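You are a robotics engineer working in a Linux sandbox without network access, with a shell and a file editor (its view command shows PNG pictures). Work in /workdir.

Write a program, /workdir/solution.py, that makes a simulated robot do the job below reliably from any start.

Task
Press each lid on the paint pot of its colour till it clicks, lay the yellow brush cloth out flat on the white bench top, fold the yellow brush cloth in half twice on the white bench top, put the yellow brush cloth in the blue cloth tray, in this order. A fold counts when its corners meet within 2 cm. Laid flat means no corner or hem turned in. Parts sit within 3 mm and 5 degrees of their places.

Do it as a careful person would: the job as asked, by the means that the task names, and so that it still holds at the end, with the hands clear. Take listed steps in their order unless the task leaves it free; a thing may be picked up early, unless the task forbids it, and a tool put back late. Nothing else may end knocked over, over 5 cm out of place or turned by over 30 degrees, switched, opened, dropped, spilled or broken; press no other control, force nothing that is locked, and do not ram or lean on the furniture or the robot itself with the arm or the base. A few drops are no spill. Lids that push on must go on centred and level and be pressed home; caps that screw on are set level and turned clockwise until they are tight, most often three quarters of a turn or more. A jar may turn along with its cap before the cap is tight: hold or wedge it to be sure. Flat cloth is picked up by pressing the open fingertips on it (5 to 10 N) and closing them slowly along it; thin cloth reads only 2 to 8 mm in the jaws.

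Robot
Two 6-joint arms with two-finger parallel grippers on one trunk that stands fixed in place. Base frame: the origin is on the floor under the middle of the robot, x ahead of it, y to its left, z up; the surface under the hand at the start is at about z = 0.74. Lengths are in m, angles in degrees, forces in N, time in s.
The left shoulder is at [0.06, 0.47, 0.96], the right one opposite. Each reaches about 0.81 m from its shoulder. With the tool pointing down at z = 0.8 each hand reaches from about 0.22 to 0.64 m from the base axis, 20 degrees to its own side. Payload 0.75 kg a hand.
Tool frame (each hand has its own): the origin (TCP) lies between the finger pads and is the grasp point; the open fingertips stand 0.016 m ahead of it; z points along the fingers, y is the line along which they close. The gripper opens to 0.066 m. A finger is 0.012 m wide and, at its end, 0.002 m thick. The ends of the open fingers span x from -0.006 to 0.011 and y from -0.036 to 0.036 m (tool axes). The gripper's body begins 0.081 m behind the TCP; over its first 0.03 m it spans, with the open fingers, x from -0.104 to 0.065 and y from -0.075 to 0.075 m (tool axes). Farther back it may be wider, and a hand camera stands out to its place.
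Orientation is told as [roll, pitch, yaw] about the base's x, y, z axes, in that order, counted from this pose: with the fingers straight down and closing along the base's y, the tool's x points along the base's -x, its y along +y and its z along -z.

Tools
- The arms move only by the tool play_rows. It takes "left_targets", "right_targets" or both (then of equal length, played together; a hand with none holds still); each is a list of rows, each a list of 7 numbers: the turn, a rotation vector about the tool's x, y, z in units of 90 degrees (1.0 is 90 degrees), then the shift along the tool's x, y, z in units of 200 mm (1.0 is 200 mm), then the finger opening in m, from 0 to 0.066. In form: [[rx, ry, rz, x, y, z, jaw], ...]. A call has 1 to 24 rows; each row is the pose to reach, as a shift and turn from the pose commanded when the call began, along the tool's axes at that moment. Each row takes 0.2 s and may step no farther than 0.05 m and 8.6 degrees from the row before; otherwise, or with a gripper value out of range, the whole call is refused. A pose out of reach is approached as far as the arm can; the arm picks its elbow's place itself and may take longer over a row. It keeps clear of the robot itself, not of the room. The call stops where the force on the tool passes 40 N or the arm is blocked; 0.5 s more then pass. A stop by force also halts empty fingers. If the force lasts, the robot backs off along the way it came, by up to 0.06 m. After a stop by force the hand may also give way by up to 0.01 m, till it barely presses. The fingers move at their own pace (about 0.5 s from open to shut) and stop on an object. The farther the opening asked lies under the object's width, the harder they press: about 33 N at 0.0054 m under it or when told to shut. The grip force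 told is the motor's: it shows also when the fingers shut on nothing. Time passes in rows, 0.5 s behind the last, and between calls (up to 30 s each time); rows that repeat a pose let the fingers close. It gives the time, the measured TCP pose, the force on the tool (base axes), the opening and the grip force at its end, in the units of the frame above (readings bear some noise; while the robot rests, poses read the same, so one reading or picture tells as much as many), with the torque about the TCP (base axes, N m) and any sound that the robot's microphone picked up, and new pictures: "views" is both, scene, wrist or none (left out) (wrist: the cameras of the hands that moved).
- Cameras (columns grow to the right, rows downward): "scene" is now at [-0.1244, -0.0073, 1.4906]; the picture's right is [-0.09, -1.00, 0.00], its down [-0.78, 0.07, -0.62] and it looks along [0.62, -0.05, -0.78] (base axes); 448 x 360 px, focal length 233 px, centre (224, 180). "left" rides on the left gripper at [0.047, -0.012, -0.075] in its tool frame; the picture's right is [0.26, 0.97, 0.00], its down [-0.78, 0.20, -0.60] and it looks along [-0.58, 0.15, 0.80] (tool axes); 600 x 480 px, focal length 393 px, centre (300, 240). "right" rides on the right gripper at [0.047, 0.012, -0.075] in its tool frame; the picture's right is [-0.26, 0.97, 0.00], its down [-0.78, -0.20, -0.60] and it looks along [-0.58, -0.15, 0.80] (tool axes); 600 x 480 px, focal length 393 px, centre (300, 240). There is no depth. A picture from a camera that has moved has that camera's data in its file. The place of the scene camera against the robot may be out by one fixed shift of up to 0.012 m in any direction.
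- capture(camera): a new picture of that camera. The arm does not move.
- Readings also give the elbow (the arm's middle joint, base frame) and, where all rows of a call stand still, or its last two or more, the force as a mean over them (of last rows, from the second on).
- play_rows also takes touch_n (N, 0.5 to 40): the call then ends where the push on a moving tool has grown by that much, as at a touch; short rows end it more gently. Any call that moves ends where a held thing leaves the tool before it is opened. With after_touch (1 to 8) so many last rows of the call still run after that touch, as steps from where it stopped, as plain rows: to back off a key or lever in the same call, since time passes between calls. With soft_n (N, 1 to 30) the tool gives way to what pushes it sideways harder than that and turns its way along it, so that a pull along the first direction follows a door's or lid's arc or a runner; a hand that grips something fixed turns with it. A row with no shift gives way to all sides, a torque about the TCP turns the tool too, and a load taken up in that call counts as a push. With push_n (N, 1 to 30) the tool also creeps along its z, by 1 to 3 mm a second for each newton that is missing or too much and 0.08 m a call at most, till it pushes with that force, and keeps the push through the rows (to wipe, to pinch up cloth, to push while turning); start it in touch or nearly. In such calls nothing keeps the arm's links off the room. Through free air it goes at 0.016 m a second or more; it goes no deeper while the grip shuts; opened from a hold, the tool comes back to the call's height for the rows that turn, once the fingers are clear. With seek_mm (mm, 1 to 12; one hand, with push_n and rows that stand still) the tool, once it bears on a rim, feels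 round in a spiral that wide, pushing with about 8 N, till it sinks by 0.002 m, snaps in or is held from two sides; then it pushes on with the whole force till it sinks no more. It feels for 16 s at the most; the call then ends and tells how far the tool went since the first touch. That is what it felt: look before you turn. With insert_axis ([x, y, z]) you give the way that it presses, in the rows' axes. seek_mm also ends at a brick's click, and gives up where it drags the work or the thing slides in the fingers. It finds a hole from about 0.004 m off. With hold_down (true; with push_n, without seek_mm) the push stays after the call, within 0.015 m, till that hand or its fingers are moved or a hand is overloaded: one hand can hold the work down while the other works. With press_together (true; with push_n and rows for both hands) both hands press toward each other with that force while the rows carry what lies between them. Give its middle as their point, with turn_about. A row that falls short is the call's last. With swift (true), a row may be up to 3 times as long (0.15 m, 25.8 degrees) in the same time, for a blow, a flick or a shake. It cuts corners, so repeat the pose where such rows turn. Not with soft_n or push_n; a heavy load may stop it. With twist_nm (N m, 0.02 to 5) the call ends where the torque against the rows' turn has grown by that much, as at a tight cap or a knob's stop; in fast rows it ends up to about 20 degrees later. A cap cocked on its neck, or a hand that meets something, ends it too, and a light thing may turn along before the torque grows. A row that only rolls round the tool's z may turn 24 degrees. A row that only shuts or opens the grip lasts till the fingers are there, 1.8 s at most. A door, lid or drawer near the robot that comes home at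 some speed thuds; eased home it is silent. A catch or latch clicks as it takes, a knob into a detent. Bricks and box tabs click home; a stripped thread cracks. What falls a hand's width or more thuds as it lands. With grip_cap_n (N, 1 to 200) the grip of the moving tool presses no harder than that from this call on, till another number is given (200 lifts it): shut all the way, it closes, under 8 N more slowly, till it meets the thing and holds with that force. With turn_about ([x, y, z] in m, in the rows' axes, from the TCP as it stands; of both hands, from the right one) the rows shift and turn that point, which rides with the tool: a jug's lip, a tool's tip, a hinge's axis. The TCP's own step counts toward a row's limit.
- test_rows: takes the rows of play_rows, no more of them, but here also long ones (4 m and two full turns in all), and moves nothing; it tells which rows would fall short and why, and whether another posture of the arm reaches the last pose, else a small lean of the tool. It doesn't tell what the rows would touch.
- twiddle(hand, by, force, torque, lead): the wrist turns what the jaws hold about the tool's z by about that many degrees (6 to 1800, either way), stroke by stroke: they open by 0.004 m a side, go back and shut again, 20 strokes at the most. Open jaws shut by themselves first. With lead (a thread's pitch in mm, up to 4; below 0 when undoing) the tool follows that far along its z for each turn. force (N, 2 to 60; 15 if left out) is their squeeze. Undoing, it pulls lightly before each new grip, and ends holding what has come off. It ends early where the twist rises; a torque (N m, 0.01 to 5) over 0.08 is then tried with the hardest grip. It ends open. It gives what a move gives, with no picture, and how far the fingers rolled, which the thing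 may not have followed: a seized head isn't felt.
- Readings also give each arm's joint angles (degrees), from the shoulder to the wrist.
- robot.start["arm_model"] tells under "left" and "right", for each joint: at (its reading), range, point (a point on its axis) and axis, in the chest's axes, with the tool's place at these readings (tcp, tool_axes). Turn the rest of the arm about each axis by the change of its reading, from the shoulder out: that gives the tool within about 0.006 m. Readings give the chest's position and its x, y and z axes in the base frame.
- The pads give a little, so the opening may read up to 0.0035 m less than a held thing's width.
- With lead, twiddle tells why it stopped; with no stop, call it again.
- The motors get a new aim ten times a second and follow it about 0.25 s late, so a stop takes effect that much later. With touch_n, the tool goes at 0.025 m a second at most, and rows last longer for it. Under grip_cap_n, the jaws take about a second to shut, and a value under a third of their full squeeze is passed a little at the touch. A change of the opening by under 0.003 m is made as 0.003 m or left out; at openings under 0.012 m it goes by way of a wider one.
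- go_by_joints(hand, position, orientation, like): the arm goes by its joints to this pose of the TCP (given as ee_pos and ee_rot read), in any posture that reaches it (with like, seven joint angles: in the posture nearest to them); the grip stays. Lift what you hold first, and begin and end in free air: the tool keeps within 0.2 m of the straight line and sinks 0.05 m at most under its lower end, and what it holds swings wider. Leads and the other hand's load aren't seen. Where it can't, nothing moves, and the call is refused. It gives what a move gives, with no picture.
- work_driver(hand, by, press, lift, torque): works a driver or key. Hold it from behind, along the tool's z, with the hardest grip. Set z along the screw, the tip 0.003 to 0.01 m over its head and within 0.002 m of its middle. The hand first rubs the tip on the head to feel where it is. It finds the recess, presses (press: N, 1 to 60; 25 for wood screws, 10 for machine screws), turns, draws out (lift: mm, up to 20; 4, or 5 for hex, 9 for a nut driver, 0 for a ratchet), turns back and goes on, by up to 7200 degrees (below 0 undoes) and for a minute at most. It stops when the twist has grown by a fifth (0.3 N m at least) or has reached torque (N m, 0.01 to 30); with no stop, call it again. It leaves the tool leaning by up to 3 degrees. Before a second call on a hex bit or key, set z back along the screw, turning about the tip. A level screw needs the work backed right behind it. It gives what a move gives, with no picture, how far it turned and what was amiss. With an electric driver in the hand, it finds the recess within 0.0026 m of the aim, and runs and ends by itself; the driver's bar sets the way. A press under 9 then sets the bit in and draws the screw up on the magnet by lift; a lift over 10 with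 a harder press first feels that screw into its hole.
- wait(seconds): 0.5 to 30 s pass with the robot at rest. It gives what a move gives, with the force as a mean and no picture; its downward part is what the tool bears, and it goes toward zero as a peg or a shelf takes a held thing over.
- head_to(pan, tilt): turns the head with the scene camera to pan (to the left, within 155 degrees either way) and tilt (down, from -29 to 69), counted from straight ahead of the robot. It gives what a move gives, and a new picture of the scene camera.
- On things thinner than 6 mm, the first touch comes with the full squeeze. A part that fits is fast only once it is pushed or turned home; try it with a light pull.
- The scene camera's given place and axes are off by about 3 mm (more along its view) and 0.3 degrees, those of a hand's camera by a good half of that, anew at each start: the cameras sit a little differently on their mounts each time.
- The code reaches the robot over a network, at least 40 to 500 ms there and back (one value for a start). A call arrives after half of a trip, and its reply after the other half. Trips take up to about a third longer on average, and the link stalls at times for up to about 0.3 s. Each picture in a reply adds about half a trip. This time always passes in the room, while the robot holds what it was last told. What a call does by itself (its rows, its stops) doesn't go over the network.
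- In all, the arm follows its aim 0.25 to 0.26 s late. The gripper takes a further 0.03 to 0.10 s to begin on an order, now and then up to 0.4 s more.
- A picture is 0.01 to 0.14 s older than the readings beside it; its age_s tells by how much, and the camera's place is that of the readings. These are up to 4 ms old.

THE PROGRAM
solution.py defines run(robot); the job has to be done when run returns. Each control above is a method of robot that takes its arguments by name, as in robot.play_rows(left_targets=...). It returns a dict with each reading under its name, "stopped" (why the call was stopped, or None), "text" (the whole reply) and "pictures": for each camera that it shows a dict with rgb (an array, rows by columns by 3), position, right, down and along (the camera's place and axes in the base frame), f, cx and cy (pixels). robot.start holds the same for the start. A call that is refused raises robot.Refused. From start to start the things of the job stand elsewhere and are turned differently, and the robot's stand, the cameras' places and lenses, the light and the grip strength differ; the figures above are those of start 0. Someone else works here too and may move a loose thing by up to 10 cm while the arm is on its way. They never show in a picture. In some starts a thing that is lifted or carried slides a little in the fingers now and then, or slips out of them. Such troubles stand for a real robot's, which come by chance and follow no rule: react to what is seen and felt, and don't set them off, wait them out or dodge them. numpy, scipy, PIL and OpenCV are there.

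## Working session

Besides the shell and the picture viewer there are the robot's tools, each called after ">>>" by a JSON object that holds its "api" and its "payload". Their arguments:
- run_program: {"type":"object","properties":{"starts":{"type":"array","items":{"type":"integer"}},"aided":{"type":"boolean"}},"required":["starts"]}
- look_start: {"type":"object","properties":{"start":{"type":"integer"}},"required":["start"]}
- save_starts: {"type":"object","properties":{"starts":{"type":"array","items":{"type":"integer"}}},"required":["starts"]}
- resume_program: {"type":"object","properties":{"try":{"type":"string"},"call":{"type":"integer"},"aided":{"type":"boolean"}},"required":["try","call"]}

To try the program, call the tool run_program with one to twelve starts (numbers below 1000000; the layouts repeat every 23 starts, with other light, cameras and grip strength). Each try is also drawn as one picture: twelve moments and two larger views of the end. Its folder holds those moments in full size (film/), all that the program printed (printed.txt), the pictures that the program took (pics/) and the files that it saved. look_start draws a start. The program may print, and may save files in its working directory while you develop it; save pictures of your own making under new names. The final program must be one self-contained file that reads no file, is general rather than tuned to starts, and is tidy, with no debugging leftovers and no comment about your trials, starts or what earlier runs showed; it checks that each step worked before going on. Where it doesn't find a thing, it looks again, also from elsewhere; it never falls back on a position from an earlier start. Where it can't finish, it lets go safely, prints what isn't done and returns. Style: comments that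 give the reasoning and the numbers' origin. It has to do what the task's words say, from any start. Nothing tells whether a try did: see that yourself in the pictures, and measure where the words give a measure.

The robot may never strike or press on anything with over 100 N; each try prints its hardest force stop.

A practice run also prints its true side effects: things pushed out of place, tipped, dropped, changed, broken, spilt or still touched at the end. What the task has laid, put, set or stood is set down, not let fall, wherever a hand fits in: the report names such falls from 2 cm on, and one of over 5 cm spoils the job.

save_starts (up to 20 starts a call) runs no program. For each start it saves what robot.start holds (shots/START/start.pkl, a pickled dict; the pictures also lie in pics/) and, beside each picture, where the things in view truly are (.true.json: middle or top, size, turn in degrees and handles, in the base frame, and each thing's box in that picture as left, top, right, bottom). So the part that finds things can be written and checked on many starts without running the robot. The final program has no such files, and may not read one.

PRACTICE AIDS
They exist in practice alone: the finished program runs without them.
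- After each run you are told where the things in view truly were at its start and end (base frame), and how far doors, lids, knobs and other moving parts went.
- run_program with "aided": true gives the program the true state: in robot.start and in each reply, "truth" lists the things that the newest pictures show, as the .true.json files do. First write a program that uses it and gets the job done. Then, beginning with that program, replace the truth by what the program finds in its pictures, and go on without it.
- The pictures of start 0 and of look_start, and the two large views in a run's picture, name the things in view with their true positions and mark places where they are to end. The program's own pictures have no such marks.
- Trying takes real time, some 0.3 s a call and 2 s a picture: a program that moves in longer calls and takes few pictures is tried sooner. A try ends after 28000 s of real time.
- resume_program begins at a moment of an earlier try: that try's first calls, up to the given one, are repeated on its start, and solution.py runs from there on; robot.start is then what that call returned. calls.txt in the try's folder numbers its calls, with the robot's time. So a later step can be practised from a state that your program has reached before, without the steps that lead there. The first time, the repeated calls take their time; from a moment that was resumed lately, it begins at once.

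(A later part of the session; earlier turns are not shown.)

```bash
cd /workdir && cat src/00_head.py src/10_arm.py
```

```text
"""Lids on the paint pots; brush cloth spread, folded twice and put in its tray."""
import itertools

import cv2
import numpy as np
from scipy import ndimage
from scipy.optimize import least_squares, linear_sum_assignment

BENCH_Z = 0.74    # height of the bench top, from the robot's description
TIP = 0.016       # the fingertips stand this far ahead of the TCP
OPEN = 0.066      # widest opening of the jaws
UP = np.array([0.0, 0.0, 1.0])
FINGERS_DOWN = np.diag([-1.0, 1.0, -1.0])   # tool axes at roll = pitch = yaw = 0


class GiveUp(Exception):
    """A step can't be finished; the message says why."""


# ---------------------------------------------------------------- geometry

def norm(v):
    return np.linalg.norm(v, axis=-1)


def unit(v):
    v = np.asarray(v, float)
    return v / np.maximum(norm(v), 1e-12)[..., None]


def turn(vector):
    """Rotation matrix of a rotation vector (radians)."""
    return cv2.Rodrigues(np.asarray(vector, float))[0]


def turn_vector(matrix):
    """Rotation vector of a matrix; unlike OpenCV's it is exact for tiny angles too."""
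    skew = (matrix - matrix.T)[[2, 0, 1], [1, 2, 0]] / 2
    sine, cosine = norm(skew), (np.trace(matrix) - 1) / 2
    if cosine < -0.99:
        return cv2.Rodrigues(matrix)[0].ravel()
    return skew if sine < 1e-9 else skew * np.arctan2(sine, cosine) / sine


def heading(degrees):
    """Level unit vector at this angle from the base's x."""
    return np.array([np.cos(np.radians(degrees)), np.sin(np.radians(degrees)), 0.0])


def bearing(v):
    return float(np.degrees(np.arctan2(v[1], v[0])))


def wrap(degrees, period=360):
    return (degrees + period / 2) % period - period / 2


def at_height(point, z):
    return np.array([point[0], point[1], z])


def tool_axes(yaw=0.0, tilt=0.0, toward=0.0):
    """Fingers down, closing across the bearing `yaw` (the way the hand's camera
    looks), then leaned by `tilt` so that they point out to the bearing `toward`."""
    return turn(np.radians(tilt) * heading(toward - 90)) @ turn(np.radians(yaw) * UP) @ FINGERS_DOWN


def lean_and_yaw(axes):
    """Split tool axes into the level rotation vector that leans the fingers, and the yaw."""
    across = np.cross(-UP, axes[:, 2])
    lean = unit(across) * np.arctan2(norm(across), -axes[2, 2])
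    return lean, bearing(-(turn(-lean) @ axes)[:, 0])


def axes_from_reading(angles):
    roll, pitch, yaw = np.radians(angles)
    return turn([0, 0, yaw]) @ turn([0, pitch, 0]) @ turn([roll, 0, 0]) @ FINGERS_DOWN


def reading_from_axes(axes):
    m = axes @ FINGERS_DOWN
    return np.degrees([np.arctan2(m[2, 1], m[2, 2]), -np.arcsin(m[2, 0]), np.arctan2(m[1, 0], m[0, 0])])


def blur(image, sigma):
    return cv2.GaussianBlur(image, (0, 0), sigma)


def disc(radius):
    size = 2 * int(round(radius)) + 1
    return cv2.getStructuringElement(cv2.MORPH_ELLIPSE, (size, size))


def grow(mask, radius):
    return cv2.dilate(mask.astype(np.uint8), disc(radius)) > 0


def shrink(mask, radius):
    return cv2.erode(mask.astype(np.uint8), disc(radius)) > 0


class Grid:
    """A plan of the bench: rows run along x, columns along y, `step` metres apart."""

    def __init__(self, x0, x1, y0, y1, step):
        self.origin, self.step = np.array([x0, y0]), step
        self.shape = (int((x1 - x0) / step), int((y1 - y0) / step))

    def cells(self, points):
        """(column, row) of points."""
        return ((np.asarray(points)[..., :2] - self.origin) / self.step)[..., ::-1]

    def points(self, cells, z=BENCH_Z):
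        xy = np.asarray(cells, float)[..., ::-1] * self.step + self.origin
        return np.concatenate([xy, np.full(xy.shape[:-1] + (1,), z)], -1)

    def everywhere(self, z=BENCH_Z):
        return self.points(np.indices(self.shape)[::-1].transpose(1, 2, 0), z)

    def read(self, image, points, outside=0.0):
        cells = self.cells(points)
        return ndimage.map_coordinates(np.asarray(image, np.float32), [cells[..., 1], cells[..., 0]],
                                       order=1, cval=outside)


def once(method):
    """Keep what a method without arguments returns."""
    def kept(self):
        known = self.__dict__.setdefault("known", {})
        if method not in known:
            known[method] = method(self)
        return known[method]
    return kept


class Picture:
    """A picture with its camera's place and axes (right, down, along) in the base frame."""

    def __init__(self, data, arm=None):
        self.rgb = np.asarray(data["rgb"])
        self.focal = data["f"]
        self.centre = np.array([data["cx"], data["cy"]]) - 0.5
        self.told = (np.array(data["position"], float), np.array([data["right"], data["down"], data["along"]]).T)
        self.position, self.axes = self.told
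        self.arm = arm
        if arm is not None:
            self.joints, self.width = arm.q.copy(), arm.width
            self.correct(arm.error)

    def correct(self, error):
        """Move a hand camera from where it was read to where it is, given the arm's errors."""
        read_tcp, read_axes = self.arm.forward(self.joints)
        self.tip, self.tool = self.arm.true_pose(self.joints, error)
        self.position = self.tip + self.tool @ (read_axes.T @ (self.told[0] - read_tcp) + error[11:14] - TIP * UP)
        self.axes = self.tool @ turn(error[14:17]) @ read_axes.T @ self.told[1]

    def pixels(self, points):
        local = (points - self.position) @ self.axes
        return local[..., :2] / np.maximum(local[..., 2:], 1e-3) * self.focal + self.centre

    def rays(self, pixels):
        flat = (np.asarray(pixels, float) - self.centre) / self.focal
        return np.concatenate([flat, np.ones(flat.shape[:-1] + (1,))], -1) @ self.axes.T

    def on_level(self, pixels, z=BENCH_Z):
        """Where the rays through these pixels meet the height z."""
        rays = self.rays(pixels)
        return self.position + rays * (z - self.position[2]) / np.minimum(rays[..., 2:], -1e-3)

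    def from_above(self, image, grid, z=BENCH_Z):
        """`image` (of this picture's size) as a plan of the level z; 0 where it shows nothing."""
        pixels = self.pixels(grid.everywhere(z)).astype(np.float32)
        return cv2.remap(np.asarray(image, np.float32), pixels.clip(-9, 9999), None, cv2.INTER_LINEAR)

    @once
    def smooth(self):
        return blur(self.rgb.astype(np.float32), 0.7)

    @once
    def hidden(self):
        """1 where the hand's own fingers are in the way."""
        return np.zeros(self.rgb.shape[:2], np.float32) if self.arm is None else self.arm.fingers.astype(np.float32)

    @once
    def balanced(self):
        """Colours as shares of the bench's white, which takes out exposure and colour cast.
        The bench fills the brightest part of every picture that is used."""
        image = self.rgb.astype(np.float32)
        least = blur(image, 1.5).min(2)
        low, high = np.percentile(least, [80, 97])
        return image / image[(least >= low) & (least <= high)].mean(0).clip(1)

    def tinted(self):
        """Colours freed of the camera's cast alone; this also serves where no bench is in view."""
        if self.arm is None:
            return self.balanced()
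        return self.rgb.astype(np.float32) / self.arm.white


# ---------------------------------------------------------------- the arms

JOINTS = [0, 1, 3, 4, 5, 6]   # of the seven that are listed, the third doesn't move
UPPER_ARM, FOREARM, HAND = 0.306, 0.3, 0.2   # lengths from arm_model; the hand's is wrist to TCP
# Corners of the gripper's body from the fingertips, in tool axes, as described.
BODY = np.array([[x, y, -0.081 - TIP] for x in (-0.104, 0.065) for y in (-0.075, 0.075)])
ROBOT_FRONT, ROBOT_FRONT_TOP = 0.185, 0.94   # test_rows keeps those corners ahead of this x, up to this z
# How the soft joints answer, measured as command minus reading on the resting arm:
STIFFNESS = np.array([43.0, 265.0, 227.0, 10.0, 37.0, 10.4])   # N m per radian
FRICTION = np.radians([0.24, 0.65, 0.44, 0.0, 0.08, 0.3])      # lag behind the last movement
SAG = np.radians([0.0, 2.36, 1.7, 0.0, 6.0, 0.0])              # per metre of the hand's lever
# Spread of the errors in the readings: six joint zeros, shift (3) and lean (2) of the
# arm's foot, shift (3) and turn (3) of the camera on its mount. They follow the
# description: tool 2 to 6 degrees and some mm off, cameras about 2 mm and 0.2 degrees.
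ERROR_SPREAD = np.r_[np.radians([1.5, 0.7, 0.9, 4, 3, 4]), 0.005, 0.005, 0.003, np.radians([0.3, 0.3]),
                     [0.0015] * 3, np.radians([0.2] * 3)]


class Arm:
    """One arm's kinematics and state. Joint vectors are motor readings in radians;
    poses are true ones, of the point between the fingertips, unless they come from forward()."""

    def __init__(self, side, start):
        model, chest = start["arm_model"][side], np.array(start["chest position"])
        self.side = side
        self.sign = 1 if side == "left" else -1
        self.at = np.radians(model["at"])[JOINTS]
        self.limits = np.radians(model["range"])[JOINTS]
        self.joint_axes = unit(np.array(model["axis"])[JOINTS])
        self.joint_points = np.array(model["point"])[JOINTS] + chest
        self.tcp = np.array(model["tcp"]) + chest
        self.tool = turn(turn_vector(np.array(model["tool_axes"]).T @ FINGERS_DOWN)) @ FINGERS_DOWN
        self.shoulder = self.joint_points[1]
        self.error = np.zeros(len(ERROR_SPREAD))
        self.read(start)
        self.aim = self.q.copy()             # joints that the arm is meant to stand at
        self.command = self.forward(self.q)  # the pose that the next rows count from
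        self.jaw = OPEN                      # opening asked for
        self.push = np.zeros(3)              # force that the tool is meant to press with
        self.white = self.fingers = None     # its camera's white, and the pixels of the open fingers

    def chain(self, q):
        """Each joint's axis and point, and the tool's pose, at joint angles q."""
        rotation, shift, axes, points = np.eye(3), np.zeros(3), [], []
        for axis, point, angle in zip(self.joint_axes, self.joint_points, q - self.at):
            axes.append(rotation @ axis)
            points.append(rotation @ point + shift)
            step = turn(axes[-1] * angle)
            rotation, shift = step @ rotation, step @ (shift - points[-1]) + points[-1]
        return np.array(axes), np.array(points), rotation @ self.tcp + shift, rotation @ self.tool

    def forward(self, q):
        return self.chain(q)[2:]

    def inverse(self, position, axes, q):
        """Joints near q that give this pose (Newton's method), or None."""
        for _ in range(25):
            joint_axes, points, tcp, tool = self.chain(q)
            miss = np.r_[position - tcp, turn_vector(axes @ tool.T)]
            if norm(miss) < 1e-5:
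                return q
            jacobian = np.hstack([np.cross(joint_axes, tcp - points), joint_axes]).T
            step = np.linalg.solve(jacobian.T @ jacobian + 1e-7 * np.eye(6), jacobian.T @ miss)
            q = q + step * min(1.0, 0.6 / max(abs(step)))
        return None

    def true_pose(self, q, error=None):
        error = self.error if error is None else error
        position, axes = self.forward(q + error[:6])
        lean = turn([error[9], error[10], 0])
        return self.shoulder + error[6:9] + lean @ (position + TIP * axes[:, 2] - self.shoulder), lean @ axes

    def joints_for(self, position, axes, near=None):
        """Readings at which the tool truly has this pose, or None if it is out of reach."""
        lean = turn([self.error[9], self.error[10], 0])
        position = self.shoulder + lean.T @ (position - self.shoulder - self.error[6:9])
        axes = lean.T @ axes
        position = position - TIP * axes[:, 2]
        wrist = position - HAND * axes[:, 2] - self.shoulder
        if norm(wrist) > UPPER_ARM + FOREARM - 0.004:
            return None
        if near is None:
            way = self.sign * bearing(wrist)
            near = np.radians([-way, 20, 80, 0, 70, wrap(self.sign * bearing(axes[:, 1]) - self.sign * 90 - way)])
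        q = self.inverse(position, axes, near + self.error[:6])
        if q is None:
            return None
        q = q - self.error[:6]
        room = np.radians(2)   # left for the sag and friction allowances
        return q if np.all((q > self.limits[:, 0] + room) & (q < self.limits[:, 1] - room)) else None

    def reaches(self, position, fingers):
        """Whether the tips can be at `position` with the fingers along these directions, short of a
        straight elbow and with the upper arm within 77 degrees of upright (its stop is at 81)."""
        wrist = position - (HAND + TIP) * fingers - self.shoulder - self.error[6:9]
        span = norm(wrist)
        bend = np.arccos(np.clip((UPPER_ARM ** 2 + span ** 2 - FOREARM ** 2) / (2 * UPPER_ARM * span), -1, 1))
        return (span < 0.595) & (np.arctan2(norm(wrist[..., :2]), wrist[..., 2]) - bend < np.radians(77))

    def can(self, position, axes):
        """Whether the hand can take this pose, with its body clear of the robot's own and the
        wrist's roll short of its stops."""
        body = position + BODY @ axes.T
        clear = np.all((body[:, 0] > ROBOT_FRONT) | (body[:, 2] > ROBOT_FRONT_TOP))
        rolled = abs(wrap(lean_and_yaw(axes)[1] - self.outward(position)))
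        return bool(clear and rolled < 150 and self.reaches(position, axes[:, 2])
                    and self.joints_for(position, axes) is not None)

    def leaned_to_reach(self, position, axes):
        """`axes` leaned outward by the least that brings `position` within reach, or None."""
        pivot, fingers = heading(self.outward(position) - 90), axes[:, 2]
        angles = np.radians(np.arange(0, 90, 0.5))[:, None]
        leaned = (fingers * np.cos(angles) + np.cross(pivot, fingers) * np.sin(angles)
                  + pivot * (pivot @ fingers) * (1 - np.cos(angles)))
        fine = self.reaches(position, leaned)
        return turn(pivot * angles[fine.argmax()]) @ axes if fine.any() else None

    def command_for(self, q, moving=0.0, push=np.zeros(3)):
        """The pose to ask for so that the soft joints end up at q, pressing with `push`."""
        axes, points, tcp, tool = self.chain(q)
        weight = np.cross(tcp - 0.14 * tool[:, 2] - points, -UP)
        pressing = np.cross(tcp + TIP * tool[:, 2] - points, push)
        return self.forward(q - SAG * (axes * weight).sum(1) + FRICTION * moving
                            + (axes * pressing).sum(1) / STIFFNESS)

    def as_numbers(self, position, axes, jaw, push, before=None):
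        """Position (3), lean (3), yaw, jaw and push (3) in one vector that can be interpolated.
        The yaw is kept within half a turn of the arm's own bearing, as the wrist's roll is."""
        numbers = np.zeros(11) if before is None else before.copy()
        for part, value in ((slice(0, 3), position), (7, jaw), (slice(8, 11), push)):
            if value is not None:
                numbers[part] = value
        if axes is not None:
            numbers[3:6], yaw = lean_and_yaw(axes)
            numbers[6] = np.radians(self.outward(numbers) + wrap(yaw - self.outward(numbers)))
        return numbers

    def read(self, reply):
        key = self.side + "_"
        # The pose is told more finely than the joints are.
        told = np.radians(reply[key + "joint angles"])[JOINTS]
        fine = self.inverse(np.array(reply[key + "ee_pos"]), axes_from_reading(reply[key + "ee_rot"]), told)
        self.q = fine if fine is not None and max(abs(fine - told)) < 0.05 else told
        self.width = reply[key + "width"]
        self.force = np.array(reply.get(key + "mean force", reply[key + "force"]))

    @property
    def position(self):
        return self.true_pose(self.q)[0]

    @property
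    def axes(self):
        return self.true_pose(self.q)[1]

    @property
    def aimed(self):
        return self.true_pose(self.aim)

    def outward(self, point):
        """Bearing of a point as seen from the shoulder."""
        return bearing(np.asarray(point)[:2] - self.shoulder[:2])


class Way:
    """A waypoint; what is left out stays as it was."""

    def __init__(self, position=None, axes=None, jaw=None, push=None):
        self.position, self.axes, self.jaw, self.push = position, axes, jaw, push


class Rig:
    """The robot, moved and read in true base coordinates."""

    def __init__(self, robot):
        self.robot = robot
        self.left, self.right = self.arms = [Arm(side, robot.start) for side in ("left", "right")]
        self.reply = robot.start
        self.heard = ""

    def other(self, arm):
        return self.right if arm is self.left else self.left

    def take(self, reply):
        self.reply = reply
        self.heard += str(reply.get("heard", ""))
        for arm in self.arms:
            arm.read(reply)
        return reply

    def wait(self, seconds=0.5):
        self.take(self.robot.wait(seconds=seconds))

    def look(self, arm=None):
        """A picture from this arm's camera, or from the scene camera."""
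        name = arm.side if arm else "scene"
        return Picture(self.robot.capture(camera=name)["pictures"][name], arm)

    def swing(self, arm, position, axes):
        """Go by the joints, through free air. This also tells exactly what is commanded."""
        position = np.asarray(position, float)
        axes = arm.leaned_to_reach(position, axes)
        q = None if axes is None else arm.joints_for(position, axes)
        if q is None:
            raise GiveUp("a pose is out of reach")
        command = arm.command_for(q)
        like = np.zeros(7)
        like[JOINTS] = np.degrees(q)
        self.take(self.robot.go_by_joints(hand=arm.side, position=command[0].tolist(),
                                          orientation=reading_from_axes(command[1]).tolist(), like=like.tolist()))
        arm.aim, arm.command, arm.push = q, command, np.zeros(3)

    def move(self, ways, speed=0.15, **options):
        """Lead one or both arms ({arm: [Way, ...]}) along straight lines, in step with each
        other; a hand leans outward where it must to reach. Returns why the robot stopped
        early, or None."""
        rows = {arm: [] for arm in ways}
        joints = {arm: arm.aim for arm in ways}
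        moving = {arm: np.zeros(6) for arm in ways}
        state = {arm: arm.as_numbers(*arm.aimed, arm.jaw, arm.push) for arm in ways}
        for leg in zip(*ways.values()):
            goal = {arm: arm.as_numbers(way.position, way.axes, way.jaw, way.push, state[arm])
                    for arm, way in zip(ways, leg)}
            change = np.abs([goal[arm] - state[arm] for arm in ways])
            # A row lasts 0.2 s. It turns by 6 degrees and adds 3 N at most; in slow moves the
            # jaws go 6 mm a row.
            count = int(np.ceil(max(norm(change[:, :3]).max() / (0.2 * speed), norm(change[:, 3:7]).max() / 0.105,
                                    change[:, 7].max() / 0.006 * (speed < 0.1), change[:, 8:].max() / 3, 0.5)))
            for arm in ways:
                for now in np.linspace(state[arm], goal[arm], count + 1)[1:]:
                    axes = arm.leaned_to_reach(now[:3], turn(now[3:6]) @ turn(now[6] * UP) @ FINGERS_DOWN)
                    q = None if axes is None else arm.joints_for(now[:3], axes, joints[arm])
                    if q is None:
                        raise GiveUp("a pose is out of reach")
                    # Friction turns round within about 0.15 degrees of a joint's movement.
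                    moving[arm] = np.clip(moving[arm] + (q - joints[arm]) / np.radians(0.15), -1, 1)
                    joints[arm] = q
                    rows[arm].append((arm.command_for(q, moving[arm], now[8:]), now[7], q, now[8:]))
            state = goal
        if "touch_n" not in options:
            # Let the arm catch up, then drop the friction allowance, or it would creep on.
            for arm, played in rows.items():
                _, jaw, q, push = played[-1]
                played += [played[-1], (arm.command_for(q, 0.0, push), jaw, q, push)]
        return self.play(rows, **options)

    def play(self, rows, **options):
        """Play rows of (commanded pose, jaw, aimed joints, push), 24 to a call."""
        rows = self.within_limits(rows, 3 if options.get("swift") else 1)
        for first in range(0, len(next(iter(rows.values()))), 24):
            part = {arm: played[first:first + 24] for arm, played in rows.items()}
            targets = {}
            for arm, played in part.items():
                origin, frame = arm.command
                targets[arm.side + "_targets"] = [
                    [*(turn_vector(frame.T @ axes) / (np.pi / 2)).tolist(),
                     *(frame.T @ (position - origin) / 0.2).tolist(), float(np.clip(jaw, 0, OPEN))]
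                    for (position, axes), jaw, _, _ in played]
            began = {arm: arm.forward(arm.q)[0] for arm in part}
            stopped = self.take(self.robot.play_rows(**targets, **options))["stopped"]
            for arm, played in part.items():
                if stopped:
                    self.resume(arm, played, arm.forward(arm.q)[0] - began[arm])
                else:
                    arm.command, arm.jaw, arm.aim, arm.push = played[-1]
            if stopped:
                return stopped
        return None

    @staticmethod
    def within_limits(rows, factor):
        """Split rows that would step farther than the 0.05 m and 8.6 degrees allowed."""
        out = {arm: [] for arm in rows}
        before = {arm: arm.command for arm in rows}
        for step in zip(*rows.values()):
            change = {arm: (row[0][0] - before[arm][0], turn_vector(before[arm][1].T @ row[0][1]))
                      for arm, row in zip(rows, step)}
            count = int(max(max(norm(shift) / 0.049, np.degrees(norm(twist)) / 8.4)
                            for shift, twist in change.values()) / factor) + 1
            for arm, row in zip(rows, step):
                (position, axes), (shift, twist) = before[arm], change[arm]
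                out[arm] += [((position + shift * k / count, axes @ turn(twist * k / count)), *row[1:])
                             for k in range(1, count + 1)]
                before[arm] = row[0]
        return out

    @staticmethod
    def resume(arm, played, travel):
        """After a stop the command lies on the rows' line, as far along as the tool got."""
        poses = [arm.command] + [row[0] for row in played]
        tcp, best = arm.command[0] + travel, None
        for (p0, axes0), (p1, axes1), row in zip(poses, poses[1:], played):
            share = np.clip((tcp - p0) @ (p1 - p0) / max((p1 - p0) @ (p1 - p0), 1e-12), 0, 1)
            position = p0 + share * (p1 - p0)
            if best is None or norm(position - tcp) < best[0]:
                best = norm(position - tcp), (position, axes0 @ turn(share * turn_vector(axes0.T @ axes1))), row[1]
        _, arm.command, arm.jaw = best
        arm.aim, arm.push = arm.q.copy(), np.zeros(3)

    def go(self, arm, position=None, axes=None, jaw=None, push=None, **options):
        return self.move({arm: [Way(position, axes, jaw, push)]}, **options)

    def shift(self, arm, vector, **options):
        return self.go(arm, arm.aimed[0] + np.asarray(vector), **options)

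    def rise(self, arm, height, **options):
        if arm.aimed[0][2] < height - 0.001:
            self.go(arm, at_height(arm.aimed[0], height), **options)

    def travel(self, arm, position, axes, height, jaw=None, speed=0.15):
        """Up to `height` at least, across, and down to `position`."""
        start = arm.aimed[0]
        return self.move({arm: [Way(at_height(start, max(height, start[2]))),
                                Way(at_height(position, max(height, position[2])), axes, jaw), Way(position)]}, speed)

    def settle(self, *arms, within=0.001):
        """Nudge joints that friction has left short of their aim."""
        for _ in range(3):
            if all(norm(arm.position - arm.aimed[0]) < within for arm in arms):
                return
            rows = {}
            for arm in arms:
                moving = np.clip((arm.aim - arm.q) / np.radians(0.12), -1.15, 1.15)
                rows[arm] = [(arm.command_for(arm.aim, share * moving), arm.jaw, arm.aim, np.zeros(3))
                             for share in (1, 1, 1, 0)]
            self.play(rows)
```

```bash
cd /workdir && cat src/20_calib.py src/30_round.py
```

```text
# ---------------------------------------------------------------- self-calibration
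# The readings are some degrees off, too much for a lid or a level pinch. But the errors
# are fixed during a start, and the bench's grain and paint marks show well. So each hand
# looks at the bench from several poses, and the errors are those that make all the
# pictures agree on where each patch of it lies.

GRAIN_GRID = Grid(0.25, 0.98, -0.75, 0.6, 0.0015)
PATCH = 16   # half width of a matched patch, in cells
# For the left hand, mirrored for the right: fingertips, the way the camera looks, outward lean.
# They spread every joint's angle and stay 6 cm above all that lies on the bench.
CALIBRATION_POSES = [((0.38, 0.22, 1.00), -10, 0), ((0.54, 0.34, 0.94), -75, 0), ((0.58, 0.17, 0.96), -125, 25),
                     ((0.50, 0.10, 0.91), -15, 25), ((0.36, 0.06, 1.02), 15, 5), ((0.48, 0.00, 0.95), 60, 20),
                     ((0.56, 0.12, 0.93), 85, 25), ((0.46, 0.16, 0.90), 10, 0)]


def grain(picture):
    """The bench's fine texture seen from above, and where it can be trusted."""
    colours = blur(picture.balanced(), 1.5)
    plain = (colours.min(2) > 0.4) & (colours.min(2) > 0.8 * colours.max(2))
    # Small coloured spots are paint marks and welcome; anything larger stands on the bench.
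    plain = ~grow(shrink(~plain, 3), 10)
    seen = picture.from_above(plain, GRAIN_GRID) > 0.99
    height = picture.position[2] - BENCH_Z
    seen &= norm((GRAIN_GRID.everywhere() - picture.position)[..., :2]) < 2.2 * height
    weight = seen.astype(np.float32)
    light = picture.from_above(blur(np.log(picture.rgb.astype(np.float32) + 5).mean(2), 0.7), GRAIN_GRID) * weight
    fine, coarse = (blur(light, sigma) / blur(weight, sigma).clip(1e-3) for sigma in (0.7, 3))
    return np.tanh((fine - coarse) / 0.02) * weight, shrink(seen, PATCH)


def matching_patches(first, second, reach):
    """Cells of patches in one grain plan and of the same patches in another."""
    (a, a_ok), (b, b_ok) = first, second
    edge = PATCH + reach
    rows, columns = np.nonzero((a_ok & b_ok)[edge:-edge:PATCH, edge:-edge:PATCH])
    found = []
    for v, u in zip(rows * PATCH + edge, columns * PATCH + edge):
        score = cv2.matchTemplate(b[v - edge:v + edge + 1, u - edge:u + edge + 1],
                                  a[v - PATCH:v + PATCH + 1, u - PATCH:u + PATCH + 1], cv2.TM_CCOEFF_NORMED)
        j, i = np.unravel_index(score.argmax(), score.shape)
        if score[j, i] > 0.45 and 0 < i < 2 * reach and 0 < j < 2 * reach:
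            du, dv = (0.5 * (s[0] - s[2]) / min(s[0] - 2 * s[1] + s[2], -1e-6)
                      for s in (score[j, i - 1:i + 2], score[j - 1:j + 2, i]))
            found.append((u, v, u + i - reach + du, v + j - reach + dv))
    if len(found) < 8:
        return None
    found = np.array(found)
    # Two views of a plane differ by a homography; what doesn't follow it is a false match.
    agree = cv2.findHomography(found[:, :2], found[:, 2:], cv2.RANSAC, 1.5)[1]
    if agree is None or agree.sum() < 8:
        return None
    found = found[agree.ravel() > 0]
    return found[::max(1, len(found) // 20)]


def fit_errors(arms, pictures):
    """Set the arms' errors from these pictures. Returns how far (m) the fingertips may
    still be off, judged by the fit's own covariance."""
    count = len(ERROR_SPREAD)

    def apply(scaled):
        for arm, values in zip(arms, scaled.reshape(-1, count)):
            arm.error = values * ERROR_SPREAD
        for picture in pictures:
            picture.correct(picture.arm.error)

    def misses(scaled):
        apply(scaled)
        gaps = [(a.on_level(in_a) - b.on_level(in_b))[:, :2].ravel() for a, b, in_a, in_b in matches]
        return np.concatenate(gaps + [[]]) / 0.001

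    scaled = np.concatenate([arm.error / ERROR_SPREAD for arm in arms])
    information = np.eye(len(scaled))
    # Search 45 mm around at first (7 degrees at 0.35 m), less as the errors shrink.
    for reach in (30, 20, 10, 4):
        plans = [grain(picture) for picture in pictures]
        matches = []
        for (a, plan_a), (b, plan_b) in itertools.combinations(zip(pictures, plans), 2):
            found = matching_patches(plan_a, plan_b, reach)
            if found is not None:
                matches.append((a, b, a.pixels(GRAIN_GRID.points(found[:, :2])),
                                b.pixels(GRAIN_GRID.points(found[:, 2:]))))
        for tolerance in (20, 10, 5, 2, 1, 1) if reach > 10 else (3, 1, 1):
            miss = misses(scaled)
            slopes = np.array([misses(scaled + 1e-3 * step) - miss for step in np.eye(len(scaled))]).T / 1e-3
            weight = 1 / (1 + (miss / tolerance) ** 2)
            information = slopes.T @ (slopes * weight[:, None]) + np.eye(len(scaled))
            scaled = scaled - np.linalg.solve(information, slopes.T @ (weight * miss) + scaled)
        apply(scaled)
    spread = np.sqrt(np.diag(np.linalg.inv(information))).reshape(-1, count) * ERROR_SPREAD
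    return 0.2 * spread[:, 3:5].max()   # the wrist's two leaning joints, over the hand's 0.2 m


def learn_camera(arm, pictures):
    """The fingers are what stays dark in all pictures; white is the bench where it isn't burnt out."""
    arm.fingers = grow(np.percentile([picture.balanced().max(2) for picture in pictures], 75, axis=0) < 0.5, 5)
    pixels = np.concatenate([picture.rgb[::4, ::4].reshape(-1, 3) for picture in pictures]).astype(np.float32)
    pixels = pixels[(pixels.min(1) > 110) & (pixels.max(1) < 250)]
    arm.white = 255 * np.median(pixels / pixels.max(1, keepdims=True), axis=0)


def park(rig, arm):
    """Take an empty hand up and back to its own side, out of the way of the other and of the cameras."""
    rig.rise(arm, 0.9)
    rig.swing(arm, [0.32, 0.42 * arm.sign, 1.02], tool_axes())


def calibrate(rig):
    pictures = []
    for arm in rig.arms:
        rig.swing(arm, [0.32, 0.42 * arm.sign, 1.02], tool_axes())
    # If the bench shows too little (glare), look again from poses a little to the side.
    for aside in (0.0, 0.03, -0.03):
        for arm in rig.arms:
            for (x, y, z), yaw, tilt in CALIBRATION_POSES:
                position = np.array([x - abs(aside), arm.sign * (y + aside), z])
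                axes = tool_axes(arm.sign * (yaw + 400 * aside), tilt, arm.outward(position))
                try:
                    rig.swing(arm, position, axes)
                except (GiveUp, rig.robot.Refused):
                    continue
                rig.wait()
                pictures.append(rig.look(arm))
            park(rig, arm)
        if fit_errors(rig.arms, pictures) < 0.0015:
            for arm in rig.arms:
                learn_camera(arm, [picture for picture in pictures if picture.arm is arm])
            return pictures
    raise GiveUp("the hand cameras don't show enough of the bench to tell where the hands are")


# ---------------------------------------------------------------- seeing lids and pots

COLOURS = ("red", "green", "blue", "black")
LID_HEIGHT = 0.011
LID_SINK = 0.0035   # a lid's top stands this high over the rim once it is home
LID_LEVEL, RIM_LEVEL = 0.758, 0.782   # usual heights of a loose lid's top and of a pot's rim
# What shows of each as edges: radius of the top circle; radius and depth of a second circle,
# and whether that shows on the near side (a lid's foot) or on the far side (the paint).
LID = (0.0229, 0.0229, 0.0102, 1)
POT = (0.0183, 0.0183, 0.0062, -1)
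GOOD_FIT = 0.57   # a true lid or pot scores 0.65 to 0.9, anything else 0.5 at most


class Round:
    """A lid or a pot's mouth: the middle of its top, and its upward axis."""

    def __init__(self, shape, top, axis=UP):
        self.shape, self.top, self.axis = shape, np.asarray(top, float), unit(axis)
        self.score = 0.0    # share of its edges that were found in the pictures

    @property
    def tilt(self):
        return np.degrees(np.arccos(min(self.axis[2], 1.0)))

    def changed(self, change):
        """Shifted by change[:3] and tipped by change[3:] about its middle."""
        half = self.shape[2] / 2
        axis = unit(self.axis + [change[3], change[4], 0])
        return Round(self.shape, self.top + change[:3] + half * (axis - self.axis), axis)

    def spokes(self, count=48):
        first = unit(np.cross([0, 1, 0], self.axis))
        angles = np.linspace(0, 2 * np.pi, count, endpoint=False)[:, None]
        return np.cos(angles) * first + np.sin(angles) * np.cross(self.axis, first)

    def edges(self, wider=0.0):
        top_radius, low_radius, depth, _ = self.shape
        spokes = self.spokes()
        return np.vstack([self.top + (top_radius + wider) * spokes,
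                          self.top - depth * self.axis + (low_radius + wider) * spokes])

    def shown(self, picture):
        """Which of the edge points the picture can show."""
        spokes, points = self.spokes(), self.edges()
        facing = (spokes * unit(picture.position - points[len(spokes):])).sum(1) * self.shape[3]
        pixels = picture.pixels(points)
        inside = np.all((pixels > 3) & (pixels < np.array(picture.rgb.shape[1::-1]) - 4), axis=1)
        return np.r_[np.ones(len(spokes), bool), facing > 0.08] & inside & (sample(picture.hidden(), pixels) < 0.5)

    def may_be(self, colour, pictures):
        """False if its face clearly has another colour; glare may leave it with none."""
        face = self.top - (self.shape is POT) * self.shape[2] * self.axis + 0.011 * self.spokes()
        seen = [sample(picture.balanced(), picture.pixels(face)) for picture in pictures]
        hues = colour_scores(np.array(seen))[..., :3].mean((0, 1))
        return hues.max() < 0.25 or COLOURS[hues.argmax()] == colour


def sample(image, pixels):
    """An image's values between its pixels."""
    flat = np.asarray(pixels, np.float32).reshape(-1, pixels.shape[-2], 2).clip(-9, 9999)
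    values = cv2.remap(image, flat, None, cv2.INTER_LINEAR, borderMode=cv2.BORDER_REPLICATE)
    return values.reshape(pixels.shape[:-1] + image.shape[2:])


def colour_scores(colours):
    """For balanced colours, how much they look red, green, blue and black (0 to 1). The lead
    of a channel over the other two is 0.5 or more on paint, and under 0.2 on wood and cloth."""
    most = colours.max(-1, keepdims=True)
    lead = (colours - np.maximum(np.roll(colours, 1, -1), np.roll(colours, 2, -1))) / (most + 0.08)
    grey = 1 - ((most - colours.min(-1, keepdims=True)) / (most + 0.08) / 0.35).clip(0, 1)
    return np.concatenate([((lead - 0.15) / 0.2).clip(0, 1), ((0.7 - most) / 0.35).clip(0, 1) * grey ** 0.5], -1)


def edge_profiles(thing, picture, reach, bias):
    """Edge strength (0 to 1) along the outward normal of each edge point, `reach` pixels either way."""
    pixels = picture.pixels(thing.edges())
    rings = pixels.reshape(2, -1, 2)
    along = (np.roll(rings, -1, 1) - np.roll(rings, 1, 1)).reshape(-1, 2)
    normals = unit(along[:, ::-1] * [-1, 1])
    offsets = np.arange(-reach, reach + 0.1, 0.5)
    # Averaging along the edge quiets the grain and the lids' ribs.
    values = sum(sample(picture.smooth(), pixels[:, None] + (offsets[:, None] + bias) * normals[:, None]
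                        + share * along[:, None]) for share in (-0.15, 0, 0.15)) / 3
    slope = norm(np.gradient(values, 0.5, axis=1)) / (values.mean((1, 2))[:, None] + 25)
    return pixels, normals, offsets, slope / (slope + 0.05)


def fit_round(guess, pictures, spread):
    """Move `guess` onto the edges in the pictures. `spread` is how far its middle (x, y, z)
    and the lean of its axis (x, y) may be off. Blur and overexposure shrink what is dark by up
    to two pixels, so each picture has such a bias as one more unknown."""
    change = np.zeros(5 + len(pictures))
    prior = np.diag(1 / np.square(list(spread) + [0.4] * len(pictures)))
    for window in (0.003, 0.002, 0.0015, 0.001, 0.0007, 0.0005, 0.0005):
        thing = guess.changed(change)
        moved = [guess.changed(change[:5] + 1e-4 * step).edges() for step in np.eye(5)]
        slopes, misses, scores = [], [], []
        for index, picture in enumerate(pictures):
            shown = thing.shown(picture)
            sigma = max(window * picture.focal / norm(thing.top - picture.position), 1.2)
            pixels, normals, offsets, strength = edge_profiles(thing, picture, np.ceil(2 * sigma), change[5 + index])
            peaks = (strength >= np.roll(strength, 1, 1)) & (strength > np.roll(strength, -1, 1))
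            peaks[:, [0, -1]] = False
            worth = (strength * peaks * np.exp(-0.5 * (offsets / sigma) ** 2))[shown]
            slope = np.zeros((len(pixels), len(change)))
            slope[:, :5] = np.array([((picture.pixels(m) - pixels) * normals).sum(1) for m in moved]).T / 1e-4
            slope[:, 5 + index] = 1
            slopes.append(slope[shown])
            misses.append(offsets[worth.argmax(1)])
            scores.append(worth.max(1))
        if sum(map(len, scores)) < 30:
            return Round(guess.shape, guess.top, guess.axis)
        slopes, misses, scores = map(np.concatenate, (slopes, misses, scores))
        weighted = slopes.T * scores ** 2
        change = change + np.linalg.solve(weighted @ slopes + prior, weighted @ misses - prior @ change)
    thing = guess.changed(change)
    thing.score = scores.mean()
    return thing


def centre_round(guess, pictures, reach, heights=(0,)):
    """Shift `guess` by `reach` at most, and up by one of `heights`, to where it has the most edge under it."""
    steps = np.arange(-reach, reach + 1e-4, 0.001 if reach <= 0.005 else 0.002)
    shifts = np.array(list(itertools.product(steps, steps, heights)))
    total = np.zeros(len(shifts))
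    for picture in pictures:
        shown = guess.shown(picture)
        if shown.any():
            inner, outer = (sample(picture.smooth(), picture.pixels(guess.edges(w)[shown] + shifts[:, None]))
                            for w in (-0.0017, 0.001))
            step = norm(np.log((outer + 25) / (inner + 25)))
            total += (step / (step + 0.5)).sum(1)
    return guess.changed([*shifts[total.argmax()], 0, 0])


def find_round(guess, pictures, reach=0.012, heights=(0,)):
    """The best fit near `guess`, tried also level and leaning 17 degrees each way: a lid or the
    strip may rest on the edge of the board."""
    guess = centre_round(guess, pictures, reach, heights)
    leans = [np.zeros(3)] + [UP + 0.3 * heading(angle) - guess.axis for angle in range(0, 360, 60)]
    fits = [fit_round(centre_round(guess.changed([0, 0, 0, *lean[:2]]), pictures, 0.003), pictures,
                      [0.01, 0.01, 0.004, 0.2, 0.2]) for lean in leans + [UP - guess.axis] * int(guess.tilt > 5)]
    return max(fits, key=lambda fit: fit.score)


LID_GRID = Grid(0.18, 0.72, -0.2, 0.6, 0.002)
# Fingertips (x, y) and the way the camera looks: each place is seen from several sides,
# since glare can turn a lid white from one of them.
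SURVEY = [((0.33, 0.54), -90), ((0.47, 0.50), -90), ((0.26, 0.34), 10), ((0.25, 0.14), -10),
          ((0.32, 0.03), 90), ((0.44, 0.07), 90)]


def survey(rig, arm, aside=0.0):
    """Find all lids and open pots: ({colour: lid}, {colour: pot})."""
    pictures = []
    rig.rise(arm, 0.9)
    for (x, y), yaw in SURVEY:
        try:
            rig.swing(arm, [x + abs(aside), y + aside, 0.98], tool_axes(yaw))
        except (GiveUp, rig.robot.Refused):
            continue
        rig.wait()
        pictures.append(rig.look(arm))
    return lids_and_pots(pictures)


def lids_and_pots(pictures):
    level = (LID_LEVEL + RIM_LEVEL - POT[2]) / 2
    rays = [unit(LID_GRID.everywhere(level) - picture.position) for picture in pictures]
    seen = np.array([(picture.from_above(1 - picture.hidden(), LID_GRID, level) > 0.99) & (ray[..., 2] < -0.55)
                     for picture, ray in zip(pictures, rays)])[..., None]
    scores = [colour_scores(picture.from_above(picture.balanced(), LID_GRID, level)) for picture in pictures]
    shares = (scores * seen).sum(0) / (seen.sum(0) + 0.3)
    lids, pots = {}, {}
    for index, colour in enumerate(COLOURS):
        # Spots of that colour about a lid wide; each is then tried as a lid and as a pot.
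        # Black comes last, for shadows and glare make false spots of it.
        spots = blur(shares[..., index], 4) - blur(shares[..., index], 16)
        peaks = np.argwhere((spots == ndimage.maximum_filter(spots, 21)) & (spots > 0.09))
        for cell in sorted(peaks, key=lambda cell: -spots[tuple(cell)])[:10]:
            guesses = [Round(shape, LID_GRID.points(cell[::-1], z)) for shape, z in ((LID, LID_LEVEL), (POT, RIM_LEVEL))]
            views = sorted((picture for picture in pictures if guesses[0].shown(picture).sum() > 40),
                           key=lambda picture: norm(picture.position - guesses[0].top))[:3]
            if not views or (colour in lids and colour in pots):
                continue
            fit = max((find_round(guess, views, 0.02, (-0.008, -0.004, 0, 0.004)) for guess in guesses),
                      key=lambda fit: fit.score)
            known = any(norm((fit.top - other.top)[:2]) < 0.025 for other in [*lids.values(), *pots.values()])
            if fit.score > GOOD_FIT and not known and fit.may_be(colour, views):
                (lids if fit.shape is LID else pots).setdefault(colour, fit)
    return lids, pots
```

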